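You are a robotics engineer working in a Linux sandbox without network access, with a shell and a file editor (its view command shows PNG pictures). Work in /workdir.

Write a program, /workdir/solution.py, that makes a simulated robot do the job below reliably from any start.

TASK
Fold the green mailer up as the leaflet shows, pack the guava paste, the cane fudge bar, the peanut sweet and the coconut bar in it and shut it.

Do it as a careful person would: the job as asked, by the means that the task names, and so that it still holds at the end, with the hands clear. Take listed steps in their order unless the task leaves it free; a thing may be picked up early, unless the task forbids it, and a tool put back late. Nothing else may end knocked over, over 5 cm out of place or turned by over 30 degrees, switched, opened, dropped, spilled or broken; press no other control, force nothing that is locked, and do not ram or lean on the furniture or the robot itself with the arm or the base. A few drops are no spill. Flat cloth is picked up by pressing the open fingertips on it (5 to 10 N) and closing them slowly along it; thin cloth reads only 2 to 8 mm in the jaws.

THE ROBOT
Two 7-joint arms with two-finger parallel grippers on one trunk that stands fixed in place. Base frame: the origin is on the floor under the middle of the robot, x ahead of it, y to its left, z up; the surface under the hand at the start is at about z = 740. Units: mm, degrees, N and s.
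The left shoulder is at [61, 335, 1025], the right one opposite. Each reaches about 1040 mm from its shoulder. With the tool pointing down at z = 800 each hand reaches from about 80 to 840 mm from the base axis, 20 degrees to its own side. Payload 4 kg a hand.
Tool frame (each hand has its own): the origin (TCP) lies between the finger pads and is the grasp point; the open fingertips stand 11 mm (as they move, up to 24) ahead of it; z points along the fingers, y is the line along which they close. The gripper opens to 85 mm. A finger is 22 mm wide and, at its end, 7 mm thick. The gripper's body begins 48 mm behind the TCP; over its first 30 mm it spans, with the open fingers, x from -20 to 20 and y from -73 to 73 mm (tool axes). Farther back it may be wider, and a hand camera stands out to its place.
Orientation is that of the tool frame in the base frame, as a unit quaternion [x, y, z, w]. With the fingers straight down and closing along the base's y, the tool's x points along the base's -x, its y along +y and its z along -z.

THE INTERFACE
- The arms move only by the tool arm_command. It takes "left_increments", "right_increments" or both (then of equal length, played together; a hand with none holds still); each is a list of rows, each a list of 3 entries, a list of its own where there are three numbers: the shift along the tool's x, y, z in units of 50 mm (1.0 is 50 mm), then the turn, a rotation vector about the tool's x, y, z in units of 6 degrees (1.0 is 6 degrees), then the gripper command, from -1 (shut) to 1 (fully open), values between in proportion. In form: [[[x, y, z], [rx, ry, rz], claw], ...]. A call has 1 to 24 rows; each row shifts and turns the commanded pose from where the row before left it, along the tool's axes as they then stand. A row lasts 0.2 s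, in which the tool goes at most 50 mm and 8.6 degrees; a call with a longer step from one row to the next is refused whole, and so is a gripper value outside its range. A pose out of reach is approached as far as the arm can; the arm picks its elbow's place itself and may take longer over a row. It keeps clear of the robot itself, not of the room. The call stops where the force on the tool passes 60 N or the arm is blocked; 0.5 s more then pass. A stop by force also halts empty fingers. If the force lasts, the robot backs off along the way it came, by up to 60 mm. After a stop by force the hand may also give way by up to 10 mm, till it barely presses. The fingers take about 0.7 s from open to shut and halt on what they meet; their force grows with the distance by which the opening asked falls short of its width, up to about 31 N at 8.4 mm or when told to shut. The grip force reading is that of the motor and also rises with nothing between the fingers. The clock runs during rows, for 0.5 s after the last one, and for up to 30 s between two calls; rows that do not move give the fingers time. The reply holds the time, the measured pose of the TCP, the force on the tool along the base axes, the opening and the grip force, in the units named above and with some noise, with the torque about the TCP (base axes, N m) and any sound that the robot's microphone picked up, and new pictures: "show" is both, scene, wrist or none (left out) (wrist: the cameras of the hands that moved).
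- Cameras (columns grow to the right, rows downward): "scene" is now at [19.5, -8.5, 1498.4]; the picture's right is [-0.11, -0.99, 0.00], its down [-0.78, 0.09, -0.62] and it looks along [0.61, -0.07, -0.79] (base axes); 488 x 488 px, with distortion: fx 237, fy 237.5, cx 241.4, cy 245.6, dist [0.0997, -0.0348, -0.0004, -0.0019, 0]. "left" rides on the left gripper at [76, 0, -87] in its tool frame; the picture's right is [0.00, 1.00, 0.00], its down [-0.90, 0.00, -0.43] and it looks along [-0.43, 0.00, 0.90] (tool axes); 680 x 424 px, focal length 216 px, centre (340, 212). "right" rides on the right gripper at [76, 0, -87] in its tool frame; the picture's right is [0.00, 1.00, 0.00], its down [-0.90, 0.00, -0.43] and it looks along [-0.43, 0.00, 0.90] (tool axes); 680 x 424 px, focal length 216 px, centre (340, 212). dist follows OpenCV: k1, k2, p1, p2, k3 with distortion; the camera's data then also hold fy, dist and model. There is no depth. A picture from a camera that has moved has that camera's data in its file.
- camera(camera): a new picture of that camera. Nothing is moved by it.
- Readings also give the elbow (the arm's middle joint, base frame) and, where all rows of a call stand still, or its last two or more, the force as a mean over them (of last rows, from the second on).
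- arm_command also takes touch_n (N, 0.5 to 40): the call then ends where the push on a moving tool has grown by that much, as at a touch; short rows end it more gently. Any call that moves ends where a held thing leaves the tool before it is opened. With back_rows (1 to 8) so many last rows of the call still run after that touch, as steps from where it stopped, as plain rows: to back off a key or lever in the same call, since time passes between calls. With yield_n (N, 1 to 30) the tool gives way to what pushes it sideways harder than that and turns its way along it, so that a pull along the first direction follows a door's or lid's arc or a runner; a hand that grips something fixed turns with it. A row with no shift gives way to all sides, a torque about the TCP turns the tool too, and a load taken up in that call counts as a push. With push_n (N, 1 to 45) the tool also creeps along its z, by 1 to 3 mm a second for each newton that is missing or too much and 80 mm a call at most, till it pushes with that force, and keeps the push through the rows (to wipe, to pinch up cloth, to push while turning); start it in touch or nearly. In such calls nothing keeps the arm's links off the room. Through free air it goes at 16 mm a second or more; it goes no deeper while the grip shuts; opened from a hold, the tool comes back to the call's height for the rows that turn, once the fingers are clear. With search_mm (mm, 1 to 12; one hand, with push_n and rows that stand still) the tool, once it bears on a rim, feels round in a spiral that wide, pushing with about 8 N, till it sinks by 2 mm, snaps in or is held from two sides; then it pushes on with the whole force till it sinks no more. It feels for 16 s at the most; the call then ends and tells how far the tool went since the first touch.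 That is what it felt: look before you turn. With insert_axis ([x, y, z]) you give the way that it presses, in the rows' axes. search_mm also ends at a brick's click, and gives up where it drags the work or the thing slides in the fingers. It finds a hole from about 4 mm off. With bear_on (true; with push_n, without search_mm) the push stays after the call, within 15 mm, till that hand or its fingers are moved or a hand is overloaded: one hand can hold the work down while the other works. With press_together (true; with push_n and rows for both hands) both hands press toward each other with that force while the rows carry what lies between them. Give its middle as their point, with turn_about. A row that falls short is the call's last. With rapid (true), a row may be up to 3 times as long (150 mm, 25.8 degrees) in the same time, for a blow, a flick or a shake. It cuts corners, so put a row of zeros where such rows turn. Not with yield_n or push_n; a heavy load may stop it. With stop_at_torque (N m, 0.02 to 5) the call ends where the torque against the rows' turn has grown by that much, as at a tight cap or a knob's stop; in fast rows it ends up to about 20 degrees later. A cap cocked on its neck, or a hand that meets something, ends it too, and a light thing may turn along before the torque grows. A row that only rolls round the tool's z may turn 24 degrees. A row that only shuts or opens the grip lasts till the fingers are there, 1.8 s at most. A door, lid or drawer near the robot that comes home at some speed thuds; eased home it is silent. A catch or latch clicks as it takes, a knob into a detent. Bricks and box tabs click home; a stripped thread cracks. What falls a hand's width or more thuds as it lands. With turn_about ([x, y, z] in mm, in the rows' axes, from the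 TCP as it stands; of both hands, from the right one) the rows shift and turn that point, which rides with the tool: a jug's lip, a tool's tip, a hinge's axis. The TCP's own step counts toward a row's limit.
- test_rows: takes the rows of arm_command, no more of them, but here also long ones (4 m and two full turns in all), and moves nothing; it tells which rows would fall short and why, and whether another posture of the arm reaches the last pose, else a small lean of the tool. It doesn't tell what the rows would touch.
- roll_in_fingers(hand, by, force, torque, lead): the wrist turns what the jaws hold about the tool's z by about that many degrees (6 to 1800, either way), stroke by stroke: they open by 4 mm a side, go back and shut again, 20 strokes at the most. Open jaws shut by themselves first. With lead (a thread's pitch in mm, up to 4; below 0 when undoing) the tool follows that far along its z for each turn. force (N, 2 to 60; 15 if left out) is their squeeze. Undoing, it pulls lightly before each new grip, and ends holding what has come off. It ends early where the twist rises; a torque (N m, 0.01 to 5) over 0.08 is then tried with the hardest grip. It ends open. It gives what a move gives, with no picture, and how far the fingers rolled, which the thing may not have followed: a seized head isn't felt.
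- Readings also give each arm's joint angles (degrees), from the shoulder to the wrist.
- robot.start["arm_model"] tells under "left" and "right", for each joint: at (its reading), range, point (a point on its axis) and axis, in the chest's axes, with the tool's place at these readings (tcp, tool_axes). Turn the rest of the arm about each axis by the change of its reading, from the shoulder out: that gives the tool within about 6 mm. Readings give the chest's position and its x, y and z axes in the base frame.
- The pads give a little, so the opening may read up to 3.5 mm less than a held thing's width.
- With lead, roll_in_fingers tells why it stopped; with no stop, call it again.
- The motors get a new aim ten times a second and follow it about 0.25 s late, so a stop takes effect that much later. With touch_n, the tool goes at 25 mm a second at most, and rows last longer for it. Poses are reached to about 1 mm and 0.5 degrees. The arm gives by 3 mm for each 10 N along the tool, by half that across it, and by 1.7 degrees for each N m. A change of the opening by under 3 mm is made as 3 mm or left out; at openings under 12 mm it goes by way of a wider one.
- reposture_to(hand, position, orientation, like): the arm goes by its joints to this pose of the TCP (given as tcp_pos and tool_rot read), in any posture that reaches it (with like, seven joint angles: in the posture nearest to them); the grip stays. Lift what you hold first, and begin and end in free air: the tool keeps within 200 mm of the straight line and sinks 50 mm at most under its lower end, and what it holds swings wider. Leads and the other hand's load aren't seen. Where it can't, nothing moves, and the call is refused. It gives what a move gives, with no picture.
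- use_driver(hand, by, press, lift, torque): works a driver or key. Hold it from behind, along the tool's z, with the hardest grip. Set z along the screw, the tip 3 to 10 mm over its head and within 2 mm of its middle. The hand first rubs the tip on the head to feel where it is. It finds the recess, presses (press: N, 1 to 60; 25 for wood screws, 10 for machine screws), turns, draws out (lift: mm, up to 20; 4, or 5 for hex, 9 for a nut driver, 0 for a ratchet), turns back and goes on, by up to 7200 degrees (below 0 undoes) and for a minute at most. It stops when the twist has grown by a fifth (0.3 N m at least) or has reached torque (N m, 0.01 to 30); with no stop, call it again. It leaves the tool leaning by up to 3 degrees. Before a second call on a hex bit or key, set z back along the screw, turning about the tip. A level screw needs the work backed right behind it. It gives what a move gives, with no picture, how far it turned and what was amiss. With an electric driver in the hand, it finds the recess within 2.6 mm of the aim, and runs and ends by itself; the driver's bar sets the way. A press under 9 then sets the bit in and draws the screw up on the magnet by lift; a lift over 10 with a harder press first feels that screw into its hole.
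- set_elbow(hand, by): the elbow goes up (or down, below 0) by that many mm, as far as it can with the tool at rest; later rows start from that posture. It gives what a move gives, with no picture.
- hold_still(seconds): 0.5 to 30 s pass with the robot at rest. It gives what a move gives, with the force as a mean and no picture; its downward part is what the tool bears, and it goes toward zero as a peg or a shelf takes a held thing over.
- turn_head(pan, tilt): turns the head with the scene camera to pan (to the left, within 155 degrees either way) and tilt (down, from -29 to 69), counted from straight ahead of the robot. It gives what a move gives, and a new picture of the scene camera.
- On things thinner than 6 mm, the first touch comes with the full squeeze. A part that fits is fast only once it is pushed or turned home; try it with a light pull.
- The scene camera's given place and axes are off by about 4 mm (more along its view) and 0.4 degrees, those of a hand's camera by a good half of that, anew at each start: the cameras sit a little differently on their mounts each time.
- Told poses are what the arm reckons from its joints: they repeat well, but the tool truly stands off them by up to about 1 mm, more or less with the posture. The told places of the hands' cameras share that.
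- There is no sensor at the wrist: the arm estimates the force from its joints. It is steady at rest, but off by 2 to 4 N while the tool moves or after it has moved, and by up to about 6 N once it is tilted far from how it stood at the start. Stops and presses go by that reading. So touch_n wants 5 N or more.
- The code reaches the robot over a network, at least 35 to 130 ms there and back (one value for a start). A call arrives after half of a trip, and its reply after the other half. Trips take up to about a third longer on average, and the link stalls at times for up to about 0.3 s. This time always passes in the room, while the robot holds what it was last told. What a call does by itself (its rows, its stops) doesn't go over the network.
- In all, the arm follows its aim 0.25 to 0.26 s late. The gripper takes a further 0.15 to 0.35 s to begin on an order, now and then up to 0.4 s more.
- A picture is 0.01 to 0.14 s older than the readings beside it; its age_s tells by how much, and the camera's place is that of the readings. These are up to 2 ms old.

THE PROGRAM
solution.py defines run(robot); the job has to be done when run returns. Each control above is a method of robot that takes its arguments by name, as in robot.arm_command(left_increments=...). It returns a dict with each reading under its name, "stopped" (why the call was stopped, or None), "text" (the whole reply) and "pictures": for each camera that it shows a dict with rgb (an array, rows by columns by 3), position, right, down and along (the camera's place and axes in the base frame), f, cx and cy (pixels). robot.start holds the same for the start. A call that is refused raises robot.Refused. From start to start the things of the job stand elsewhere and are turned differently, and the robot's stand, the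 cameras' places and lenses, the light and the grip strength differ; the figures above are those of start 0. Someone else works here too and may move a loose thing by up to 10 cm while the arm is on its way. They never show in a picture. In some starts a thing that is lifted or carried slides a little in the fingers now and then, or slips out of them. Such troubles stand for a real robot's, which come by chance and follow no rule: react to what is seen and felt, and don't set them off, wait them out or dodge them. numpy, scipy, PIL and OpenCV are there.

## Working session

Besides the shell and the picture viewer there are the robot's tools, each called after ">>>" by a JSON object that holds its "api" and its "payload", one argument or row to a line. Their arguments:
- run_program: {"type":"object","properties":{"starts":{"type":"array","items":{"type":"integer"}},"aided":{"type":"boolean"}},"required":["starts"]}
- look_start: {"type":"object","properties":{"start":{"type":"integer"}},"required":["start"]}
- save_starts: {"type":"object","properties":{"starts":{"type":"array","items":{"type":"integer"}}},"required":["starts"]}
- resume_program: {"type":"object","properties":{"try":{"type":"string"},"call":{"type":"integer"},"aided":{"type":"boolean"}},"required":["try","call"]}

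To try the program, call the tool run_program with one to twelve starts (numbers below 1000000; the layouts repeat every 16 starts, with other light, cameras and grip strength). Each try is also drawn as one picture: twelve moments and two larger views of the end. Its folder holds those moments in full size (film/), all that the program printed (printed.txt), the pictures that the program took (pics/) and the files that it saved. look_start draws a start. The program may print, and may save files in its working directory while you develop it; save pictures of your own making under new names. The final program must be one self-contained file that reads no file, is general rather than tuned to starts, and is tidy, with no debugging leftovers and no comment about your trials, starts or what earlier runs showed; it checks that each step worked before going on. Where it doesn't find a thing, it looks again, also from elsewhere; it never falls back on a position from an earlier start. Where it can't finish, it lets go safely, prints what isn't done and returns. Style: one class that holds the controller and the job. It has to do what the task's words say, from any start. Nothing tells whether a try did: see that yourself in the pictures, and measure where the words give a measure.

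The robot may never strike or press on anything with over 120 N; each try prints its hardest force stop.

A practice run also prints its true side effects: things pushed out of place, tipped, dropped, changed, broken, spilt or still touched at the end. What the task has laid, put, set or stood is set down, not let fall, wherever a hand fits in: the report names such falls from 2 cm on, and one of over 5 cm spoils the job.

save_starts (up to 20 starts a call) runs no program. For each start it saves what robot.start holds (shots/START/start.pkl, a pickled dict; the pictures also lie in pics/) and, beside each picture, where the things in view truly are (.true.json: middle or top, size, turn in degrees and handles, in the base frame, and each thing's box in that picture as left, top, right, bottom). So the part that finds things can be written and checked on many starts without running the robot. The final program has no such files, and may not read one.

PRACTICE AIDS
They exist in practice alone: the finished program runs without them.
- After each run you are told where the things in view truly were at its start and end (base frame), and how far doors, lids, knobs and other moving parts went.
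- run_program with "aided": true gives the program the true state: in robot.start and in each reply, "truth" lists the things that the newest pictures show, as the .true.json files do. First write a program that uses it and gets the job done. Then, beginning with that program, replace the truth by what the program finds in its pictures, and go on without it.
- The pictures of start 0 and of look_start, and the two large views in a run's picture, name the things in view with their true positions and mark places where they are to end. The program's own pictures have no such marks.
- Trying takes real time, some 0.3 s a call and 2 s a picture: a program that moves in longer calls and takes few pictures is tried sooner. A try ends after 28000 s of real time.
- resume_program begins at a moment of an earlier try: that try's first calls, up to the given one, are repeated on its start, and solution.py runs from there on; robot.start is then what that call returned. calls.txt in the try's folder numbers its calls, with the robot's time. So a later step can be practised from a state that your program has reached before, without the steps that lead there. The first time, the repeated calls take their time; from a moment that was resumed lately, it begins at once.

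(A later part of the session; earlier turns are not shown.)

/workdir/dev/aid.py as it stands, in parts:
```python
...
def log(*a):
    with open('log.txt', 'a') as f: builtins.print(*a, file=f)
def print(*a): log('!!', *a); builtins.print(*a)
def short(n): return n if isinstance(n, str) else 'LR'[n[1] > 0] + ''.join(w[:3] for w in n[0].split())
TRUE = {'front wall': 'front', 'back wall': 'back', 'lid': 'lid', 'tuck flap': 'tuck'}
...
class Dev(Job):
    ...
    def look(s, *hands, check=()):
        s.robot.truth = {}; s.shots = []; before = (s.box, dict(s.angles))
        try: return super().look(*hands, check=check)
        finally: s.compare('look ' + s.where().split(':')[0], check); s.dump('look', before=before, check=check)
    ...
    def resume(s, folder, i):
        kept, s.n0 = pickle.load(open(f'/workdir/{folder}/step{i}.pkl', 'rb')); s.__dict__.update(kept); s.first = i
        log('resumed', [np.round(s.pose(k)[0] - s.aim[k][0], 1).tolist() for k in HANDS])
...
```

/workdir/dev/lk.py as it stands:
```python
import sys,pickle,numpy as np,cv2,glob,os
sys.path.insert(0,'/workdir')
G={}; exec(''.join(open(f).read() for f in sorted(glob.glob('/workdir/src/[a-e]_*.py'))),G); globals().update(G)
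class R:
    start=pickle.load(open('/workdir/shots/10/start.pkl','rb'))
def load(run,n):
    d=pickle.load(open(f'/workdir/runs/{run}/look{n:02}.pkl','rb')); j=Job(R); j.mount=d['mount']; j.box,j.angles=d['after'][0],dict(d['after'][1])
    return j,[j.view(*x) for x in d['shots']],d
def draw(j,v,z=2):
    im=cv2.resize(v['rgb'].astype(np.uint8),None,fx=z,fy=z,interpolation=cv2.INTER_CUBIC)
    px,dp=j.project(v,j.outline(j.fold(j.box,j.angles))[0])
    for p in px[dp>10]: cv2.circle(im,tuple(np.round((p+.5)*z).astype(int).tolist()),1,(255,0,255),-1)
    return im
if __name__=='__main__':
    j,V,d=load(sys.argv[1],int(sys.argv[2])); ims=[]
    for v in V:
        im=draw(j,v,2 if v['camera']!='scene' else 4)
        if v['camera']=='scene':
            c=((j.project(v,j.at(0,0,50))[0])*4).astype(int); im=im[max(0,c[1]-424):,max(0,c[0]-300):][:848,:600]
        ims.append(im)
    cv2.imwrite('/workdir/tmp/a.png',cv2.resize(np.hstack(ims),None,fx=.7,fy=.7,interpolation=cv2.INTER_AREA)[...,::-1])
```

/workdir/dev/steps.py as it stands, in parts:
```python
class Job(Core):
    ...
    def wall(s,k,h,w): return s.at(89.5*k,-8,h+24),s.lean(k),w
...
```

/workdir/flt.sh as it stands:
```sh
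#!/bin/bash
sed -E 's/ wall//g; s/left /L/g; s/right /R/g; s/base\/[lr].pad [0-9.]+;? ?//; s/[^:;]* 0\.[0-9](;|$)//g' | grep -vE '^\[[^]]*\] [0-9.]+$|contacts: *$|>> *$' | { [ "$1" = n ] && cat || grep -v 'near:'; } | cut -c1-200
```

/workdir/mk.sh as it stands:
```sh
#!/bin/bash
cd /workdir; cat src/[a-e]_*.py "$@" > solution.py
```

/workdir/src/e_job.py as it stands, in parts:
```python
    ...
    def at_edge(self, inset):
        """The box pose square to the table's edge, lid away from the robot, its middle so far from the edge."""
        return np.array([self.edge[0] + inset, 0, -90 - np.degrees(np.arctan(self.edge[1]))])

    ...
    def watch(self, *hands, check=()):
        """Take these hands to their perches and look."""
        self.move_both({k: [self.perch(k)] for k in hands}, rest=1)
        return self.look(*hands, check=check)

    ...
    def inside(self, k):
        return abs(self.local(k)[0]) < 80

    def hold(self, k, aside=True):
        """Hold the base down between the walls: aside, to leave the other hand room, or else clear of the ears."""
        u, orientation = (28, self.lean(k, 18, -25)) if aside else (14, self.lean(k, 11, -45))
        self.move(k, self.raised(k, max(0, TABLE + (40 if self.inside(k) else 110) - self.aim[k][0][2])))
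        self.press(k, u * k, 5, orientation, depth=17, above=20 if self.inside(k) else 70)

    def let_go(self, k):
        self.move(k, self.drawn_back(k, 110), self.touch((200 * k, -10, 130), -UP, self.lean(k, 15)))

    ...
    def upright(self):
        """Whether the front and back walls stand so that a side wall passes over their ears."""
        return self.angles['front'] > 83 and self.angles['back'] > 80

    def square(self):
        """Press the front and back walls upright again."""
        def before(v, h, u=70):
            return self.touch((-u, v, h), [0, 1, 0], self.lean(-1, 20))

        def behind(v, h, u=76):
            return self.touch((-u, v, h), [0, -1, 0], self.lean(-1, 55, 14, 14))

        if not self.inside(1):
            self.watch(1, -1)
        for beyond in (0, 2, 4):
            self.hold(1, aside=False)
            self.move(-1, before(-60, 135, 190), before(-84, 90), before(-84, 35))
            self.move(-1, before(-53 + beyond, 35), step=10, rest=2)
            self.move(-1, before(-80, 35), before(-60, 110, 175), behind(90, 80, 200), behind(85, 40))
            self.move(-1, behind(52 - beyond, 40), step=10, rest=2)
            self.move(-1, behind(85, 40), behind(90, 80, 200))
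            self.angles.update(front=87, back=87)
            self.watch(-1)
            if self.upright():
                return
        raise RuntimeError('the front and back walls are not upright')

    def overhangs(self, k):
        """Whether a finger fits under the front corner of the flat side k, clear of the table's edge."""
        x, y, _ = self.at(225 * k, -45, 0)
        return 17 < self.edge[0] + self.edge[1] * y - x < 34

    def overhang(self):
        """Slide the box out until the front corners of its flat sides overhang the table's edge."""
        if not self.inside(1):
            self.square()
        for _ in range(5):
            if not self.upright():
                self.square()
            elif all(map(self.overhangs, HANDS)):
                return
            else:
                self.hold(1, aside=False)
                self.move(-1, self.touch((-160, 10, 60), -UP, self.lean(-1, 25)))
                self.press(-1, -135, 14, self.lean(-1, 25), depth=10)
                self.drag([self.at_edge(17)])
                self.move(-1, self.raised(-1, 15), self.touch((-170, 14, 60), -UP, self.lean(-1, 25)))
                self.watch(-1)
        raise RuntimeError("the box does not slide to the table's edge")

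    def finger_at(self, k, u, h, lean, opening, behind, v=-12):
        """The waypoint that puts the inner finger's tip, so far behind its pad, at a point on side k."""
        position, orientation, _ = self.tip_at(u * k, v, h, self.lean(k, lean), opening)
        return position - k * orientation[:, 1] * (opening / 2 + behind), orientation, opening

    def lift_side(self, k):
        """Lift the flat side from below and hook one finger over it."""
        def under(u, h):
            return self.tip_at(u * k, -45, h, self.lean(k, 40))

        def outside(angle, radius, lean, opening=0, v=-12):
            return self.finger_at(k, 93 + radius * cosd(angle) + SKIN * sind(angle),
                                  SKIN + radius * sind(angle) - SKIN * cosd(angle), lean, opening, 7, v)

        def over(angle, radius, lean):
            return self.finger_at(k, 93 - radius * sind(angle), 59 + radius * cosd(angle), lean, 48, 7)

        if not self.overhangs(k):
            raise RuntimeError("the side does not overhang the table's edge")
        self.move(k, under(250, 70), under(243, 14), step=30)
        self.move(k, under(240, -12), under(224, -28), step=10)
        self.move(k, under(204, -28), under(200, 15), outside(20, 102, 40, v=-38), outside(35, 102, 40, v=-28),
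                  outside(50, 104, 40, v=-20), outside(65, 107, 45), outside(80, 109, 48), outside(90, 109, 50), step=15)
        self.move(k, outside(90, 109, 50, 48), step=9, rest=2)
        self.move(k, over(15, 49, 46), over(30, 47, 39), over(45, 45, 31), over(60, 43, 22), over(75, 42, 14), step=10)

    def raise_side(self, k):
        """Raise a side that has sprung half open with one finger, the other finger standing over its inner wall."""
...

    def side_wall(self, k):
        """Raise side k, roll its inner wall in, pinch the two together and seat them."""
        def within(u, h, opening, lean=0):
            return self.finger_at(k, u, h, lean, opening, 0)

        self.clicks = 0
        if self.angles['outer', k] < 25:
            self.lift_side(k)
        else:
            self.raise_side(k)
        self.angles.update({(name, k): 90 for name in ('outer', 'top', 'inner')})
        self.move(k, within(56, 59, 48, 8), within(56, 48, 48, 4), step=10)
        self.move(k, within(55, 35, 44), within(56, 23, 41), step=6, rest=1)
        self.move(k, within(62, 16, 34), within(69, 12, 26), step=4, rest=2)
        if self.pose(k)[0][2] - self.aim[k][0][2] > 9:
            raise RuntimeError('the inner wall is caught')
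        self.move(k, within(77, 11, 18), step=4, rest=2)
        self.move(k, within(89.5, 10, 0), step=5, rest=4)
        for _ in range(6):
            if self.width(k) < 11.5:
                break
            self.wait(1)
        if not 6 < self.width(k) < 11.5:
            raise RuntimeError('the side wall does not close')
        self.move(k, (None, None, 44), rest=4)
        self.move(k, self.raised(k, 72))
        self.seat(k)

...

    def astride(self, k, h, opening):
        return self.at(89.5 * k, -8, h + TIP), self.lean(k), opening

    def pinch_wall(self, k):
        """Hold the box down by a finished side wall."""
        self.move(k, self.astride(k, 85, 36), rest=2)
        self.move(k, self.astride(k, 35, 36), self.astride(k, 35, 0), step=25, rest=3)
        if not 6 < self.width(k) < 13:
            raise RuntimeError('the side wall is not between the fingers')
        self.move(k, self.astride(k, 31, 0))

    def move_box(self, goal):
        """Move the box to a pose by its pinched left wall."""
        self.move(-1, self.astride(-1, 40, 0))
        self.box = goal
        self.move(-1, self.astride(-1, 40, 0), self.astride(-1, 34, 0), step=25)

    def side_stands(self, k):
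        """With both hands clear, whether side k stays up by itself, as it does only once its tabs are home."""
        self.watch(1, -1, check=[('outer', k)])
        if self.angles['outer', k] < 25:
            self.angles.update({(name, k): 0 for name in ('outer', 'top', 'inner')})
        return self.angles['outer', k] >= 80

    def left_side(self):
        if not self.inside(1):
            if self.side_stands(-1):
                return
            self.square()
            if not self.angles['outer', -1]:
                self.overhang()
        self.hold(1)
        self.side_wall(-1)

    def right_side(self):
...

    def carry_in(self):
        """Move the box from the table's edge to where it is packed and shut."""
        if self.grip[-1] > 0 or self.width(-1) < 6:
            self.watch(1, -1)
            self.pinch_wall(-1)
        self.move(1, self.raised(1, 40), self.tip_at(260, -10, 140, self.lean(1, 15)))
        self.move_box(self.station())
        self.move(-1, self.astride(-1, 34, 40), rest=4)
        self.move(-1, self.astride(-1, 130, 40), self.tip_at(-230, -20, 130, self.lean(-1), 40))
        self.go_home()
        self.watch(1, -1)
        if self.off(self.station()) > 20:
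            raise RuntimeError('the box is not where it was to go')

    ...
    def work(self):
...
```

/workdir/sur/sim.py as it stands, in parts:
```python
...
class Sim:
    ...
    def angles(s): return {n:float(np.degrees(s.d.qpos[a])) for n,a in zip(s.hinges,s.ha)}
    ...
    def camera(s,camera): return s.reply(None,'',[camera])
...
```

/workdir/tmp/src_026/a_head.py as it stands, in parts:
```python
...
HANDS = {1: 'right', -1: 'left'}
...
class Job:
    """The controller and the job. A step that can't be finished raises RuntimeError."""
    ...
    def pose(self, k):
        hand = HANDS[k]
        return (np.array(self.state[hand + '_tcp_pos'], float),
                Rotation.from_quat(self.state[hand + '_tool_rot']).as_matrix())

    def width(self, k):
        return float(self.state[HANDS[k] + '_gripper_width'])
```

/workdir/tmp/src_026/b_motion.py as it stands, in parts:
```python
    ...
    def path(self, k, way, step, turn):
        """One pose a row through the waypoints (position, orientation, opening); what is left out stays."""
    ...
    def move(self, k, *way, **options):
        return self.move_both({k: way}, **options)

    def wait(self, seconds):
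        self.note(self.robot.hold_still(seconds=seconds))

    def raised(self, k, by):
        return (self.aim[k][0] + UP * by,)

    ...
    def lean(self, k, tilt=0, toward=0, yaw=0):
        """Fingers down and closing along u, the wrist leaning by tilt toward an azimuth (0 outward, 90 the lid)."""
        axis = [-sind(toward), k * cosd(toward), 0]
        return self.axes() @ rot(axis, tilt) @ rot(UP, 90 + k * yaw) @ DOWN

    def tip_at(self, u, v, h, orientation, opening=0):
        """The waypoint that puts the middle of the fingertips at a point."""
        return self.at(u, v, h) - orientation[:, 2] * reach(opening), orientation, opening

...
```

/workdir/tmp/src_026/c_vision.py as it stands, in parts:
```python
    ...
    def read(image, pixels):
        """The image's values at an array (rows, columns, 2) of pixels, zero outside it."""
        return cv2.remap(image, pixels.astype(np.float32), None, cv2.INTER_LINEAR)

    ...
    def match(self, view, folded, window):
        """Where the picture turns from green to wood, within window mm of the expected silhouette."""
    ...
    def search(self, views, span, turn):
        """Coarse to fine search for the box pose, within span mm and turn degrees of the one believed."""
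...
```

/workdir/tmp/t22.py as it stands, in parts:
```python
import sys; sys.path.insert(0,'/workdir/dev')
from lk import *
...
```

```bash
cd /workdir && python3 - <<'E'
p='/workdir/src/e_job.py'; s=open(p).read()
def rep(a,b):
    global s
    assert a in s,a; s=s.replace(a,b)
rep('''        if self.angles['outer', k] < 25:
            self.angles.update({(name, k): 0 for name in ('outer', 'top', 'inner')})
        return self.angles['outer', k] >= 80
''','''        outer = self.angles['outer', k]
        if outer < 80:
            self.set_side(k, *((outer, 30, 70) if outer > 25 else (0, 0, 0)))
            self.look(1, -1)
        return outer >= 80
''')
rep('''        if self.angles['outer', k] < 25:
            self.lift_side(k)
        else:
            self.raise_side(k)
        self.angles.update({(name, k): 90 for name in ('outer', 'top', 'inner')})
''','''        if self.angles['outer', k]:
            self.raise_side(k)
        else:
            self.lift_side(k)
        self.set_side(k, 90, 90, 90)
''')
rep('''    def lift_side(self, k):''','''    def set_side(self, k, *angles):
        self.angles.update(zip((('outer', k), ('top', k), ('inner', k)), angles))

    def lift_side(self, k):''')
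rep('''            self.square()
            if not self.angles['outer', -1]:
                self.overhang()
''','''            if not self.angles['outer', -1]:
                self.overhang()
            elif not self.upright():
                self.square()
''')
rep('''        if not self.inside(1):
            self.square()
        for _ in range(5):''','''        if not self.inside(1):
            self.watch(1, -1)
        for _ in range(5):''')
open(p,'w').write(s)
E
cat > tmp/p6.py <<'E'
_seat=Job.seat
def seat(s,k):
    if k not in s.failed: s.failed.append(k); raise RuntimeError('forced')
    _seat(s,k)
Job.seat=seat
def plan(j):
    j.failed=[]; j.resume('runs/026_start74',6); j.last=10; j.work()
E
./mk.sh dev/aid.py tmp/p6.py
```

```text
(no output)
```

>>> {"api": "resume_program", "payload": {
  "try": "026_start74",
  "call": 123,
  "aided": true
}}

```text
start 74: the program ran to its end; ended at 386 s after 108 calls; force stops 0; side effects: none; picture: runs/028_start74/film.png
truly, at the start (base frame, mm): green mailer middle [569.0, -45.0, 741.0], turned -87.0 degrees; guava paste middle [524.0, 336.0, 750.0], turned -89.0 degrees; green mailer inside top [573.0, -44.0, 743.0], turned -87.0 degrees; cane fudge bar middle [772.0, 323.0, 750.0], turned -90.0 degrees; peanut sweet middle [505.0, -361.0, 749.0], turned 149.0 degrees; coconut bar middle [772.0, -266.0, 749.0], turned 136.0 degrees; green mailer right front ear middle [494.0, -163.0, 741.0], turned to -0.0 degrees (shut 90.0, open 0.0); green mailer left front ear middle [482.0, 64.0, 741.0], turned to -0.0 degrees (shut 90.0, open 0.0); green mailer front wall middle [487.0, -49.0, 741.0], turned to 0.0 degrees (shut 90.0, open 0.0); green mailer left inner wall middle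 [559.0, 142.0, 741.0], turned to 0.0 degrees (shut 90.0, open 0.0); green mailer left wall top middle [561.0, 110.0, 741.0], turned to 0.0 degrees (shut 90.0, open 0.0); green mailer right outer wall middle [576.0, -167.0, 741.0], turned to -0.0 degrees (shut 90.0, open 0.0); green mailer right wall top middle [578.0, -199.0, 741.0], turned to 0.0 degrees (shut 90.0, open 0.0); green mailer left outer wall middle [563.0, 78.0, 741.0], turned to -0.0 degrees (shut 90.0, open 0.0); green mailer right inner wall middle [580.0, -231.0, 741.0], turned to 0.0 degrees (shut 90.0, open 0.0); green mailer right back ear middle [657.0, -154.0, 741.0], turned to 0.0 degrees (shut 90.0, open 0.0)
truly, at the end (base frame, mm): green mailer middle [591.0, -1.0, 741.0], turned -90.0 degrees; guava paste middle [524.0, 336.0, 750.0], turned -89.0 degrees; green mailer inside top [595.0, -1.0, 743.0], turned -90.0 degrees; cane fudge bar middle [710.0, 320.0, 750.0], turned -90.0 degrees; peanut sweet middle [505.0, -361.0, 749.0], turned 149.0 degrees; coconut bar middle [772.0, -266.0, 749.0], turned 136.0 degrees; green mailer right lid wing middle [650.0, -104.0, 852.0], turned to 8.0 degrees (shut 90.0, open 0.0); green mailer left lid wing middle [653.0, 103.0, 852.0], turned to -0.1 degrees (shut 90.0, open 0.0); green mailer right wall top middle [591.0, -91.0, 800.0], turned to 79.4 degrees (shut 90.0, open 0.0); green mailer left wall top middle [591.0, 89.0, 800.0], turned to 79.5 degrees (shut 90.0, open 0.0); green mailer right back ear middle [624.0, -91.0, 771.0], turned to 89.4 degrees (shut 90.0, open 0.0); green mailer left back ear middle [623.0, 89.0, 771.0], turned to 89.4 degrees (shut 90.0, open 0.0); green mailer right outer wall middle [591.0, -94.0, 771.0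], turned to 89.6 degrees (shut 90.0, open 0.0); green mailer left outer wall middle [591.0, 93.0, 771.0], turned to 89.6 degrees (shut 90.0, open 0.0); green mailer right inner wall middle [591.0, -87.0, 772.0], turned to 99.8 degrees (shut 90.0, open 0.0); green mailer left inner wall middle [591.0, 86.0, 772.0], turned to 99.7 degrees (shut 90.0, open 0.0)
truly, parts that move: green mailer right front ear turns from 90 (shut) to 0 (open) degrees: -0 at the start, -0 to 94.1 on the way, 89.5 at the end; green mailer left front ear turns from 90 (shut) to 0 (open) degrees: -0 at the start, -0 to 93.2 on the way, 89.4 at the end; green mailer front wall turns from 90 (shut) to 0 (open) degrees: 0 at the start, 0 to 92.5 on the way, 86.6 at the end; green mailer left inner wall turns from 90 (shut) to 0 (open) degrees: 0 at the start, 0 to 108.4 on the way, 99.7 at the end; green mailer left wall top turns from 90 (shut) to 0 (open) degrees: 0 at the start, 0 to 97.5 on the way, 79.5 at the end; green mailer right outer wall turns from 90 (shut) to 0 (open) degrees: -0 at the start, -0 to 90.5 on the way, 89.6 at the end; green mailer right wall top turns from 90 (shut) to 0 (open) degrees: 0 at the start, 0 to 98.1 on the way, 79.4 at the end; green mailer left outer wall turns from 90 (shut) to 0 (open) degrees: -0 at the start, -0 to 90.5 on the way, 89.6 at the end
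Trouble in rolling the left side in: forced
Trouble in rolling the right side in: forced
Not done: packing the sweets; shutting the lid
```

```bash
cd /workdir && cat runs/028_start74/log.txt | ./flt.sh | cut -c1-260
```

```text
resumed [[0.1, -0.2, 14.8], [0.5, 1.2, -0.5]]
== step 6 squaring thes call 123 t=230.4
[press:876] 233.8 R e=1,-0,16 F=8,-8,31
  look square#0 459.4,2.8,-90.1 err -0.6,-0.2,-0.1 gw 0.77,0.009
== step 7 sliding the box out call 134 t=247.0
[press:876] 250.4 R e=1,1,16 F=8,-9,31
[press:876] 253.5 L e=-0,1,8 F=-3,-4,17
[drag:826] 254.7 R e=-2,13,16 F=2,10,25 L e=-3,10,8 F=-4,9,14
[drag:831] 255.5 R e=-2,14,16 F=2,12,27 L e=-4,10,8 F=-5,8,17
[drag:831] 256.3 R e=-1,14,16 F=3,13,26 L e=-5,9,8 F=-8,8,17
[drag:832] 257.1 R e=-1,1,15 F=6,-5,33 L e=-0,0,8 F=-2,-1,17
  look overhang#1 432.8,0.7,-89.2 err -1.2,-0.3,-0.2 gw 0.77,0.007
== step 8 rolling the Lside in call 148 t=259.8
[press:876] 263.4 R e=1,-0,15 F=7,-7,32
[side_wall:1096] 282.8 L e=1,1,3 F=2,0,5 w=20.8/16N
[side_wall:1097] 284.4 L e=-0,1,4 F=-1,4,9 w=9.2/38N
[side_wall:1104] 287.4 L e=-0,1,4 F=-2,-1,-0
!! Trouble in rolling the Lside in: forced
   TRUE green[435.0, 1.0, 741.0]-89.0 guava[524.0, 336.0, 750.0]-89.0 cane [710.0, 320.0, 750.0]-90.0 peanu[505.0, -361.0, 749.0]149.0 cocon[772.0, -266.0, 749.0]136.0 Ltop=77 Rfroear=94 Rbacear=91 ba
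[withdraw:195] 290.8 R e=-0,0,0 F=5,-6,32
[withdraw:197] 292.5 R e=0,-1,-15 F=2,-0,-1
[go_home:187] 295.0 R e=-1,-2,-13 F=1,-1,-0
  look side_stands#2 432.4,-1.6,-89.5 err -0.6,0.4,-0.5 Lout=90/90 gw 0.94,0.004
== step 9 rolling the Rside in call 175 t=319.8
  look side_stands#3 432.3,-1.3,-89.5 err -0.7,0.7,-0.5 Rout=0/0 gw 0.94,0.004
  look side_stands#4 432.3,-1.3,-89.5 err -0.7,0.7,-0.5 gw 0.95,0.004
[pinch_wall:1125] 327.3 L w=9.6/42N
[pinch_wall:1128] 328.1 L e=1,1,4 F=-1,-0,8 w=9.6/42N
  look right_side#5 432.7,-2.4,-89.4 err -0.3,0.6,-0.4 gw 0.88,0.006
[side_wall:1093] 345.4 R e=1,1,2 F=2,-1,9
[side_wall:1096] 347.3 R e=-1,1,4 F=0,-2,10 w=22.0/20N
[side_wall:1097] 348.9 R e=1,1,5 F=2,-2,11 w=9.2/28N
[side_wall:1104] 351.4 R e=1,1,5 F=-0,1,-0
!! Trouble in rolling the Rside in: forced
   TRUE green[434.0, -3.0, 742.0]-89.0 guava[524.0, 336.0, 750.0]-89.0 cane [710.0, 320.0, 750.0]-90.0 peanu[505.0, -361.0, 749.0]149.0 cocon[772.0, -266.0, 749.0]136.0 Ltop=78 Linn=102 Lout=90 Lfroea
[withdraw:197] 356.8 L e=-1,-0,-3 F=-3,1,-1
  look side_stands#6 433.7,-2.6,-89.4 err -0.3,0.4,-0.4 Rout=90/90 gw 0.95,0.000
== step 10 moving the box back from the edge call 212 t=363.3
  look carry_in#7 433.7,-2.5,-89.3 err -0.3,0.5,-0.3 gw 0.95,0.000
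[pinch_wall:1125] 370.0 L w=9.6/41N
[pinch_wall:1128] 370.7 L e=1,1,3 F=-2,-1,7 w=9.6/41N
[move_box:1132] 372.7 L w=9.6/42N
[move_box:1134] 374.8 L w=9.6/42N
  look carry_in#8 591.1,-0.9,-90.0 err 0.1,0.1,0.0 gw 0.93,0.006
!! Not done: packing the sweets; shutting the lid
```

```bash
cd /workdir && python3 - <<'E'
p='/workdir/src/e_job.py'; s=open(p).read()
def rep(a,b):
    global s
    assert a in s,a; s=s.replace(a,b)
def repr_(a,b,new):
    global s
    i=s.index(a); j=s.index(b,i); s=s[:i]+new+s[j:]
repr_("    def side_stands(self, k):","    def carry_in(",'''    def review_side(self, k):
        """With both hands clear, see whether side k lies flat, has sprung half open or stands."""
        self.watch(1, -1, check=[('outer', k)])
        outer = self.angles['outer', k]
        self.set_side(k, *((0, 0, 0) if outer < 25 else (outer, 30, 70) if outer < 80 else (90, 90, 90)))
        self.look(1, -1)

    def left_side(self):
        if not self.inside(1):
            self.review_side(-1)
            if not self.angles['outer', -1]:
                self.overhang()
            elif not self.upright():
                self.square()
        self.hold(1)
        self.side_wall(-1)

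    def right_side(self):
        if not self.inside(1):
            self.review_side(1)
        self.pinch_wall(-1)
        if self.inside(1):
            self.let_go(1)
        self.watch(1)
        if not self.angles['outer', 1] and not self.overhangs(1):
            self.move_box(self.at_edge(19))
            self.move(-1, self.astride(-1, 31, 0))
            self.look(1)
        self.side_wall(1)

''')
repr_("    def side_wall(self, k):","    def astride(",'''    def roll_in(self, k):
        """Roll the inner wall of the raised side k down and pinch it against the outer wall."""
        def within(u, h, opening, lean=0):
            return self.finger_at(k, u, h, lean, opening, 0)

        self.clicks = 0
        self.set_side(k, 90, 90, 90)
        self.move(k, within(56, 59, 48, 8), within(56, 48, 48, 4), step=10)
        self.move(k, within(55, 35, 44), within(56, 23, 41), step=6, rest=1)
        self.move(k, within(62, 16, 34), within(69, 12, 26), step=4, rest=2)
        if self.pose(k)[0][2] - self.aim[k][0][2] > 9:
            raise RuntimeError('the inner wall is caught')
        self.move(k, within(77, 11, 18), step=4, rest=2)
        self.move(k, within(89.5, 10, 0), step=5, rest=4)
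        for _ in range(6):
            if self.width(k) < 11.5:
                break
            self.wait(1)
        if not 6 < self.width(k) < 11.5:
            raise RuntimeError('the side wall does not close')
        self.move(k, (None, None, 44), rest=4)
        self.move(k, self.raised(k, 72))

    def seat(self, k):
        """Press on the side wall's top until its tabs click into their slots."""
        pressing = self.lean(k, 10)
        self.move(k, self.tip_at(88 * k, -8, 80, pressing), rest=3)
        for v, depth in ((-8, 49), (-24, 45), (16, 45), (-8, 40)):
            self.move(k, *[self.tip_at(88 * k, v, h, pressing) for h in (70, 64, 56, depth)], step=8, rest=2)
            self.move(k, self.tip_at(88 * k, v, 80, pressing))
            if self.clicks >= 2:
                return
        raise RuntimeError("the side wall's tabs do not click home")

    def side_wall(self, k):
        outer = self.angles['outer', k]
        if outer < 90:
            (self.raise_side if outer else self.lift_side)(k)
            self.roll_in(k)
        self.seat(k)

''')
open(p,'w').write(s)
E
cat > tmp/p6.py <<'E'
def T(s,tag,k):
    s.robot.truth={}; s.robot.camera(camera='scene'); s.robot.camera(camera=HANDS[k]); T=s.robot.truth; b=T.get('green mailer')
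    log('   T',tag,b and (b['centre'][:2],b['yaw']),*[f"{short(TRUE[n[13:]])}={t['now']:.0f}" for n,t in sorted(T.items()) if 'now' in t and HANDS[k] in n and 'wall' in n])
_seat=Job.seat
def seat(s,k):
    _seat(s,k); T(s,'seat',k)
    for u,l,d in ((86,10,49),(84,10,49),(82,10,49),(86,0,49),(88,-8,49)) if k>0 else ((90,10,49),(88,0,49),(88,-8,49),(85,0,49)):
        o=s.lean(k,l); s.move(k,*[s.tip_at(u*k,-8,h,o) for h in (75,70,64,56,d)],step=8,rest=2); s.move(k,s.tip_at(u*k,-8,80,o)); T(s,(u,l,d),k)
Job.seat=seat
_ls=Job.lift_side
def ls(s,k):
    _ls(s,k); s.set_side(k,90,90,90)
    s.move(k,s.finger_at(k,56,59,8,48,0),s.finger_at(k,56,48,4,48,0),s.finger_at(k,55,35,0,44,0),s.finger_at(k,56,23,0,41,0),step=10); raise RuntimeError('forced')
Job.lift_side=ls
def plan(j):
    j.failed=[]; j.resume('runs/026_start74',6); j.last=9; j.work()
E
./mk.sh dev/aid.py tmp/p6.py
```

```text
(no output)
```

>>> {"api": "resume_program", "payload": {
  "try": "026_start74",
  "call": 123,
  "aided": true
}}

```text
start 74: the program ran to its end; ended at 434 s after 152 calls; force stops 0; side effects: sweet box left side is still touched; sweet box left inner is still touched; picture: runs/029_start74/film.png
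truly, at the start (base frame, mm): green mailer middle [569.0, -45.0, 741.0], turned -87.0 degrees; guava paste middle [524.0, 336.0, 750.0], turned -89.0 degrees; green mailer inside top [573.0, -44.0, 743.0], turned -87.0 degrees; cane fudge bar middle [772.0, 323.0, 750.0], turned -90.0 degrees; peanut sweet middle [505.0, -361.0, 749.0], turned 149.0 degrees; coconut bar middle [772.0, -266.0, 749.0], turned 136.0 degrees; green mailer right front ear middle [494.0, -163.0, 741.0], turned to -0.0 degrees (shut 90.0, open 0.0); green mailer left front ear middle [482.0, 64.0, 741.0], turned to -0.0 degrees (shut 90.0, open 0.0); green mailer front wall middle [487.0, -49.0, 741.0], turned to 0.0 degrees (shut 90.0, open 0.0); green mailer left inner wall middle [559.0, 142.0, 741.0], turned to 0.0 degrees (shut 90.0, open 0.0); green mailer left wall top middle [561.0, 110.0, 741.0], turned to 0.0 degrees (shut 90.0, open 0.0); green mailer right outer wall middle [576.0, -167.0, 741.0], turned to -0.0 degrees (shut 90.0, open 0.0); green mailer right wall top middle [578.0, -199.0, 741.0], turned to 0.0 degrees (shut 90.0, open 0.0); green mailer left outer wall middle [563.0, 78.0, 741.0], turned to -0.0 degrees (shut 90.0, open 0.0); green mailer right inner wall middle [580.0, -231.0, 741.0], turned to 0.0 degrees (shut 90.0, open 0.0); green mailer right back ear middle [657.0, -154.0, 741.0], turned to 0.0 degrees (shut 90.0, open 0.0)
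truly, at the end (base frame, mm): green mailer middle [437.0, -3.0, 742.0], turned -90.0 degrees; guava paste middle [524.0, 336.0, 750.0], turned -89.0 degrees; green mailer inside top [441.0, -3.0, 743.0], turned -90.0 degrees; cane fudge bar middle [710.0, 320.0, 750.0], turned -90.0 degrees; peanut sweet middle [505.0, -361.0, 749.0], turned 149.0 degrees; coconut bar middle [772.0, -266.0, 749.0], turned 136.0 degrees; green mailer left wall top middle [436.0, 87.0, 799.0], turned to 92.3 degrees (shut 90.0, open 0.0); green mailer left inner wall middle [437.0, 84.0, 771.0], turned to 88.2 degrees (shut 90.0, open 0.0); green mailer left outer wall middle [437.0, 90.0, 771.0], turned to 89.7 degrees (shut 90.0, open 0.0); green mailer left front ear middle [406.0, 87.0, 769.0], turned to 89.5 degrees (shut 90.0, open 0.0); green mailer right wall top middle [437.0, -93.0, 799.0], turned to 93.7 degrees (shut 90.0, open 0.0); green mailer left back ear middle [467.0, 87.0, 770.0], turned to 89.5 degrees (shut 90.0, open 0.0); green mailer right lid wing middle [489.0, -106.0, 853.0], turned to 8.0 degrees (shut 90.0, open 0.0); green mailer right inner wall middle [437.0, -89.0, 771.0], turned to 85.6 degrees (shut 90.0, open 0.0); green mailer right outer wall middle [437.0, -97.0, 771.0], turned to 89.5 degrees (shut 90.0, open 0.0); green mailer right front ear middle [406.0, -93.0, 769.0], turned to 89.5 degrees (shut 90.0, open 0.0)
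truly, parts that move: green mailer right front ear turns from 90 (shut) to 0 (open) degrees: -0 at the start, -0 to 94.1 on the way, 89.5 at the end; green mailer left front ear turns from 90 (shut) to 0 (open) degrees: -0 at the start, -0 to 93.2 on the way, 89.5 at the end; green mailer front wall turns from 90 (shut) to 0 (open) degrees: 0 at the start, 0 to 92.5 on the way, 88.1 at the end; green mailer left inner wall turns from 90 (shut) to 0 (open) degrees: 0 at the start, 0 to 108.4 on the way, 88.2 at the end; green mailer left wall top turns from 90 (shut) to 0 (open) degrees: 0 at the start, 0 to 98.3 on the way, 92.3 at the end; green mailer right outer wall turns from 90 (shut) to 0 (open) degrees: -0 at the start, -0 to 90.5 on the way, 89.5 at the end; green mailer right wall top turns from 90 (shut) to 0 (open) degrees: 0 at the start, 0 to 99.2 on the way, 93.7 at the end; green mailer left outer wall turns from 90 (shut) to 0 (open) degrees: -0 at the start, -0 to 90.5 on the way, 89.7 at the end
Trouble in rolling the left side in: forced
Trouble in rolling the right side in: forced
Not done: moving the box back from the edge; packing the sweets; shutting the lid
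```

```bash
cd /workdir && awk '/== step 8/{p=1} p' runs/029_start74/log.txt | ./flt.sh | grep -v TRUE | cut -c1-160
```

```text
== step 8 rolling the Lside in call 148 t=259.8
[press:876] 263.4 R e=1,-0,15 F=7,-7,32
!! Trouble in rolling the Lside in: forced
[withdraw:195] 279.2 R e=-0,0,0 F=7,-6,32
[withdraw:197] 280.8 R e=-1,-0,-15 F=-0,-0,0
[go_home:187] 283.9 R e=-3,-1,-13 F=3,-1,-0
  look review_side#2 434.1,1.1,-90.0 err -0.9,0.1,-0.0 Lout=50/50 Ltop=90/53 Linn=90/19 gw 0.93,0.006
  look review_side#3 434.2,0.7,-90.0 err -0.8,-0.3,-0.0 Ltop=30/53 Linn=70/19 gw 0.92,0.008
[press:876] 320.5 R e=-0,0,15 F=7,-4,34
[roll_in:1092] 333.6 L w=20.4/15N
[roll_in:1093] 335.2 L e=-1,0,4 F=-1,-1,6 w=9.2/39N
[roll_in:1100] 338.2 L e=-1,-0,4 F=0,1,-0
    >> heard: click, click
[seat:1108] 343.5 L e=1,0,11 F=-5,-3,26
   T seat ([435.0, 2.0], -90.0) Linn=86 Lout=90 Ltop=93
[seat:1434] 346.4 L e=0,1,11 F=-5,-4,26
   T (90, 10, 49) ([435.0, 2.0], -90.0) Linn=86 Lout=90 Ltop=93
[seat:1434] 349.5 L e=1,1,11 F=-3,-3,25
   T (88, 0, 49) ([435.0, 2.0], -90.0) Linn=87 Lout=90 Ltop=93
[seat:1434] 352.4 L e=2,1,10 F=-3,-3,23
   T (88, -8, 49) ([435.0, 2.0], -90.0) Linn=87 Lout=90 Ltop=93
[seat:1434] 355.3 L e=1,0,9 F=-3,-4,23
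   T (85, 0, 49) ([435.0, 2.0], -90.0) Linn=87 Lout=90 Ltop=93
== step 9 rolling the Rside in call 206 t=356.1
[pinch_wall:1127] 360.2 L w=9.6/42N
[pinch_wall:1130] 360.9 L e=-1,-0,3 F=-6,-1,9 w=9.6/42N
  look right_side#4 434.7,0.1,-90.2 err -0.3,0.1,-0.2 gw 0.86,0.005
!! Trouble in rolling the Rside in: forced
[withdraw:197] 382.6 L e=-1,-2,-3 F=-1,1,-0
[go_home:187] 385.1 L e=-1,-2,-3 F=1,0,-0
  look review_side#5 434.9,-1.9,-90.2 err -1.1,0.1,-0.2 Rout=50/50 Rtop=90/55 Rinn=90/17 gw 0.93,0.002
  look review_side#6 434.8,-1.6,-90.2 err -1.2,0.4,-0.2 Rtop=30/55 Rinn=70/17 gw 0.93,0.004
[pinch_wall:1127] 395.2 L w=9.6/42N
[pinch_wall:1130] 395.9 L e=0,0,4 F=-1,-1,9 w=9.6/42N
  look right_side#7 435.2,-2.0,-90.0 err -0.8,-0.0,0.0 gw 0.83,0.005
[roll_in:1092] 410.1 R w=20.0/9N
[roll_in:1093] 411.7 R e=1,1,3 F=1,-1,10 w=9.2/22N
[roll_in:1100] 414.1 R e=1,0,3 F=-0,0,-0
    >> heard: click, click
[seat:1108] 418.6 R e=-1,1,11 F=3,-5,27
   T seat ([437.0, -2.0], -90.0) Rinn=87 Rout=90 Rtop=93
[seat:1434] 421.4 R e=-1,0,11 F=5,-5,25
   T (86, 10, 49) ([437.0, -2.0], -90.0) Rinn=86 Rout=90 Rtop=93
[seat:1434] 424.5 R e=-0,1,10 F=4,-5,24
   T (84, 10, 49) ([437.0, -2.0], -90.0) Rinn=86 Rout=90 Rtop=93
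[seat:1434] 427.4 R e=-2,1,7 F=1,-3,16
   T (82, 10, 49) ([437.0, -3.0], -90.0) Rinn=86 Rout=90 Rtop=94
[seat:1434] 430.5 R e=-1,0,9 F=4,-4,23
   T (86, 0, 49) ([437.0, -3.0], -90.0) Rinn=86 Rout=90 Rtop=94
[seat:1434] 433.4 R e=-1,1,10 F=5,-5,24
   T (88, -8, 49) ([437.0, -3.0], -90.0) Rinn=86 Rout=90 Rtop=94
!! Not done: moving the box back from the edge; packing the sweets; shutting the lid
```

```bash
cd /workdir && sed -i 's/(outer, 30, 70) if outer < 80/(outer, 40, 45) if outer < 80/' src/e_job.py && cat > tmp/rep.py <<'E'
import sys,re,glob
for r in sorted(glob.glob(f'runs/{sys.argv[1]}_start*/')):
    L=open(r+'log.txt').read().split('\n'); o=[]
    ts=[(l.split()[2],float(l.split('t=')[1])) for l in L if l.startswith('== step')]
    n=lambda w:sum(l.startswith('['+w) for l in L)
    for l in L:
        if 'Trouble' in l or 'Not done' in l or 'NONE' in l or 'Trace' in l: o.append(l.strip()[:110])
        elif '>>' in l and 'click' not in l and 'stops so far' not in l: o.append(l.strip()[:70])
        m=re.search(r'(look|survey|sight).* err ([-\d.]+),([-\d.]+),([-\d.]+)',l)
        if m and 'NONE' not in l and (max(abs(float(m[2])),abs(float(m[3])))>(4.5 if m[1]=='sight' else 2.5) or abs(float(m[4]))>(3 if m[1]=='sight' else 1.3)): o.append(l.strip()[:110])
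        m=re.match(r'\[(\w+):\d+\].*F=(-?\d+),(-?\d+),(-?\d+)',l)
        if m and m[1] not in('press','drag','slide','seat','withdraw','go_home') and max(abs(int(x)) for g in re.findall(r'F=(-?\d+),(-?\d+),(-?\d+)',l) for x in g)>=float(sys.argv[2] if len(sys.argv)>2 else 16) and not (m[1] in('back_wall','close_lid')): o.append(l.strip()[:90])
    print('--',r[5:-1],'pos %.0f s'%(ts[2][1]-ts[1][1]) if len(ts)>2 else '','slides',sum('look slide' in l for l in L),'shifts',n('shift_sweet')//2,'scans',n('scan')//3,'ovh',sum('look overhang' in l for l in L),'sq',sum('look square' in l for l in L), [l.split('look ')[1] for l in L if 'look shut' in l][-1:] )
    for x in o: print('     ',x)
E
python3 tmp/rep.py 026 | cut -c1-220 | head -90
```

```text
-- 026_start18 pos 108 s slides 5 shifts 2 scans 1 ovh 1 sq 1 ['shut#46 593.8,-3.2,-88.1 err 0.8,-1.2,-0.1 lid=86/91 tuck=90/88 Rwin=90/89 Lwin=90/89 gw 0.95,0.001']
      look pack#34 590.2,-2.9,-89.6 err 0.2,-2.9,0.4 gw 0.88,0.033
      look pack_sweet#37 590.1,-2.9,-89.6 err 0.1,-2.9,0.4 gw 0.88,0.036
      look pack#39 590.1,-3.0,-89.6 err 0.1,-3.0,0.4 gw 0.84,0.092
      look pack_sweet#42 590.1,-3.0,-89.5 err 0.1,-3.0,0.5 gw 0.84,0.093
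-- 026_start19 pos 325 s slides 6 shifts 3 scans 5 ovh 1 sq 1 ['shut#57 596.4,-1.1,-88.0 err 0.4,-1.1,0.0 lid=90/92 tuck=90/88 Rwin=90/89 Lwin=90/89 gw 0.96,0.000']
      >> stopped in row 4 (right hand): the held thing left the tool; the co
      >> stopped in row 7 (right hand): the held thing left the tool; the co
      >> stopped in row 4 (right hand): the held thing left the tool; the co
      >> stopped in row 4 (left hand): the held thing left the tool; the com
-- 026_start22 pos 174 s slides 15 shifts 1 scans 1 ovh 1 sq 1 ['shut#59 593.7,0.9,-88.0 err 0.7,-1.1,-0.0 lid=90/92 tuck=90/88 Rwin=90/89 Lwin=90/89 gw 0.94,0.003']
      >> stopped in row 6 (right hand): the held thing left the tool; the co
-- 026_start23 pos 99 s slides 4 shifts 2 scans 1 ovh 1 sq 1 ['shut#50 591.8,1.2,-88.6 err -0.2,0.2,-0.6 lid=90/91 tuck=90/88 Rwin=90/89 Lwin=90/89 gw 0.93,0.001']
-- 026_start25 pos 91 s slides 3 shifts 2 scans 1 ovh 1 sq 1 ['shut#43 592.6,-0.5,-88.2 err 0.6,0.5,-0.2 lid=89/92 tuck=90/88 Rwin=90/89 Lwin=90/89 gw 0.96,0.000']
      >> stopped in row 4 (left hand): the held thing left the tool; the com
      [side_wall:1055] 307.5 R e=0,0,15 F=8,-8,32 L w=16.8/1N
-- 026_start28 pos 178 s slides 13 shifts 2 scans 1 ovh 1 sq 1 ['shut#58 593.7,2.6,-88.2 err 0.7,0.6,-0.2 lid=85/91 tuck=90/88 Rwin=90/89 Lwin=90/89 gw 0.92,0.006']
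-- 026_start29 pos 68 s slides 4 shifts 2 scans 2 ovh 2 sq 1 ['shut#51 593.8,1.1,-88.3 err 0.8,0.1,-0.3 lid=86/92 tuck=90/88 Rwin=90/89 Lwin=90/89 gw 0.93,0.003']
      >> stopped in row 6 (right hand): the held thing left the tool; the co
      sight#25 cocon 0.00 NONE
-- 026_start31 pos 100 s slides 6 shifts 2 scans 4 ovh 2 sq 1 ['shut#57 594.7,-0.1,-88.1 err 0.7,-0.1,-0.1 lid=90/92 tuck=90/88 Rwin=90/89 Lwin=90/89 gw 0.96,0.000']
      sight#43 cane  0.02 NONE 617,498,0 err -57.4,127.0,55 z750
      sight#46 cane  0.05 NONE 624,498,0 err -50.3,126.8,55 z750
      sight#49 cane  0.06 NONE 622,497,-0 err -52.5,126.1,55 z750
-- 026_start74 pos 62 s slides 3 shifts 1 scans 1 ovh 1 sq 1 []
      [side_wall:1054] 271.5 L e=2,2,15 F=-3,-6,32 w=34.4/27N
      [side_wall:1055] 272.9 L e=2,3,16 F=-1,-5,28 w=22.8/14N
      [side_wall:1056] 275.0 L e=0,3,11 F=-4,-2,23 w=9.2/35N
      !! Trouble in rolling the left side in: the side wall's tabs do not click home
      >> stopped in row 8 (left hand): the force on the tool passed its limi
      !! Trouble in rolling the left side in: stopped in row 8 (left hand): the force on the tool passed its limit a
      >> stopped in row 9 (left hand): the force on the tool passed its limi
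      !! Trouble in rolling the left side in: stopped in row 9 (left hand): the force on the tool passed its limit a
      !! Not done: rolling the left side in; rolling the right side in; moving the box back from the edge; packing t
```

```bash
cd /workdir && echo "#### 19"; awk '/== step 1 /{p=1} /== step 2 /{p=0} p' runs/026_start19/log.txt | grep -E 'sight|held|w=|look pos' | cut -c1-110 | head -60; echo "#### 31";  awk '/== step 11 /{p=1} /== step 12 /{p=0} p' runs/026_start31/log.txt | grep -E 'sight|held' | tail -16 | cut -c1-110; echo "#### 22, 25, 29"; grep -B2 -A2 held runs/026_start{22,25,29}/log.txt | cut -c6-130
```

```text
#### 19
  look position#1 543.7,-52.1,-79.8 err 0.7,-0.1,0.2 gw 0.99,0.000
  sight#2 cocon 0.96  593,-329,134 err 2.1,-1.4,0 z749
  sight#3 cocon 0.91  594,-330,134 err 2.5,-2.1,0 z749
[take:697] 55.7 R w=34.0/18N
    >> stopped in row 4 (right hand): the held thing left the tool; the commanded pose is now the measured one
[take:698] 57.1 R w=25.2/0N
  sight#4 cocon 0.97  591,-327,134 err 0.9,0.8,0 z749
  sight#4 cocon 0.95  592,-329,134 err 2.1,-0.8,0 z749
  sight#5 cocon 0.92  593,-330,134 err 2.9,-1.6,0 z749
[take:697] 101.8 R w=34.0/18N
[take:698] 103.2 R w=34.0/18N
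[shift_sweet:733] 104.4 R w=34.0/18N
[shift_sweet:734] 105.8 R w=34.0/17N
  sight#6 peanu 0.90  729,-283,26 err 1.0,1.0,0 z749
  sight#7 peanu 0.89  729,-283,26 err 1.0,1.5,-0 z749
[take:697] 129.7 R w=58.0/18N
[take:698] 131.1 R w=58.0/18N
    >> stopped in row 7 (right hand): the held thing left the tool; the commanded pose is now the measured one
[shift_sweet:733] 132.9 R w=53.5/0N
  sight#8 peanu 0.95  696,-343,29 err 1.2,0.7,-0 z749
  sight#8 peanu 0.93  696,-345,29 err 1.5,-1.3,-0 z749
  sight#9 peanu 0.90  696,-345,29 err 1.5,-1.4,0 z749
[take:697] 174.4 R w=58.0/18N
    >> stopped in row 4 (right hand): the held thing left the tool; the commanded pose is now the measured one
  sight#10 peanu 0.94  697,-346,31 err 0.9,0.8,0 z749
  sight#10 peanu 0.91  696,-346,31 err 0.4,1.1,0 z749
  sight#11 peanu 0.89  696,-346,31 err 0.4,1.4,0 z749
[take:697] 217.4 R w=58.0/18N
[take:698] 218.8 R w=58.0/17N
[shift_sweet:733] 220.8 R w=58.0/18N
[shift_sweet:734] 222.2 R w=58.0/17N
  sight#12 guava 0.80  770,220,326 err 0.3,-0.5,0 z750
  sight#13 guava 0.71  771,220,326 err 0.9,-0.8,0 z750
[take:697] 245.7 L w=39.1/8N
    >> stopped in row 4 (left hand): the held thing left the tool; the commanded pose is now the measured one
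  sight#14 guava 0.77  770,219,326 err -0.3,-1.1,-1 z750
  sight#14 guava 0.76  770,220,326 err 0.0,0.3,-1 z750
  sight#15 guava 0.76  771,220,326 err 0.6,0.2,-1 z750
[take:697] 290.5 L w=39.1/7N
[take:698] 291.9 L w=39.1/6N
[shift_sweet:733] 294.3 L w=39.1/6N
[shift_sweet:734] 295.7 L w=39.1/6N
  look position#16 543.5,-51.9,-79.8 err 0.5,0.1,0.2 gw 0.99,0.000
  look position#19 471.6,-7.8,-87.3 err 0.6,-0.8,-0.3 gw 0.97,0.000
  look position#24 464.2,-1.7,-89.3 err 1.2,-0.7,-0.3 gw 0.96,0.000
#### 31
  sight#35 peanu 0.91  594,-26,0 err 1.3,0.1,0 z752
  sight#37 guava 0.77  538,399,330 err 0.6,0.1,-0 z750
  sight#38 guava 0.68  538,399,330 err 0.8,-0.2,0 z750
  sight#40 guava 0.79  592,31,180 err 0.1,0.0,-1 z771
  sight#42 cane  0.81  673,370,125 err -0.8,-1.0,0 z750
  sight#43 cane  0.02 NONE 617,498,0 err -57.4,127.0,55 z750
  sight#44 cane  0.75  673,368,125 err -1.1,-2.5,0 z750
  sight#45 cane  0.79  673,370,125 err -0.7,-1.1,0 z750
  sight#46 cane  0.05 NONE 624,498,0 err -50.3,126.8,55 z750
  sight#47 cane  0.73  673,368,125 err -1.0,-2.8,0 z750
  sight#48 cane  0.79  673,370,125 err -0.8,-0.9,0 z750
  sight#49 cane  0.06 NONE 622,497,-0 err -52.5,126.1,55 z750
  sight#50 cane  0.75  673,368,125 err -0.9,-3.0,0 z750
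  sight#51 cane  0.78  674,370,125 err -0.4,-1.1,0 z750
  sight#52 cane  0.76  674,369,125 err -0.3,-1.5,0 z750
  sight#54 cane  0.70  594,-31,0 err 1.3,0.0,-1 z771
#### 22, 25, 29
026_start22/log.txt-[side_wall:1051] 416.0
026_start22/log.txt-[side_wall:1053] 417.6
026_start22/log.txt:    >> stopped in row 6 (right hand): the held thing left the tool; the commanded pose is now the measure
026_start22/log.txt-[side_wall:1054] 420.6 R w=27.3/2N L e=0,3,3 F=-1,2,5 w=9.6/37N
026_start22/log.txt-[side_wall:1054] 420.6 R w=27.3/2N

026_start25/log.txt-[side_wall:1053] 302.0
026_start25/log.txt-[side_wall:1054] 303.7 L e=-1,2,1 F=-1,0,6
026_start25/log.txt:    >> stopped in row 4 (left hand): the held thing left the tool; the commanded pose is now the measured
026_start25/log.txt-[side_wall:1055] 307.5 R e=0,0,15 F=8,-8,32 L w=16.8/1N
026_start25/log.txt-[side_wall:1055] 307.5 L w=16.8/1N

026_start29/log.txt-[take:697] 391.2 R w=34.1/17N
026_start29/log.txt-[take:698] 392.5 R w=34.1/17N
026_start29/log.txt:    >> stopped in row 6 (right hand): the held thing left the tool; the commanded pose is now the measure
026_start29/log.txt-[pack_sweet:752] 394.2
026_start29/log.txt-[release:705] 395.8
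```

```bash
cd /workdir && cat > tmp/t20.py <<'E'
import sys; sys.path.insert(0,'/workdir/dev')
from lk import *
ims=[]
for run,n in (('026_start31',43),('026_start31',45),('026_start31',46),('026_start31',52)):
    j,V,d=load(run,n); v=V[-1]; print(n,d['tag'],d.get('args'),d['truth'].get('cane fudge bar',{}).get('centre'))
    im=v['rgb'].astype(np.uint8).copy()
    cv2.putText(im,f'{run} {n}',(5,15),0,.5,(255,255,255)); ims.append(im)
cv2.imwrite('tmp/a.png',np.vstack([np.hstack(ims[:2]),np.hstack(ims[2:])])[...,::-1])
E
python3 tmp/t20.py
```

```text
43 sight (array([673.15818519, 369.97120374]), (130, 130), 0.0) [674.0, 371.0, 750.0]
45 sight (array([672.90231052, 368.45992251]), (130, 130), 0.0) [674.0, 371.0, 750.0]
46 sight (array([673.32085722, 369.85320183]), (130, 130), 0.0) [674.0, 371.0, 750.0]
52 sight (array([673.59493044, 369.85304308]), (130, 130), 0.0) [674.0, 371.0, 750.0]
```

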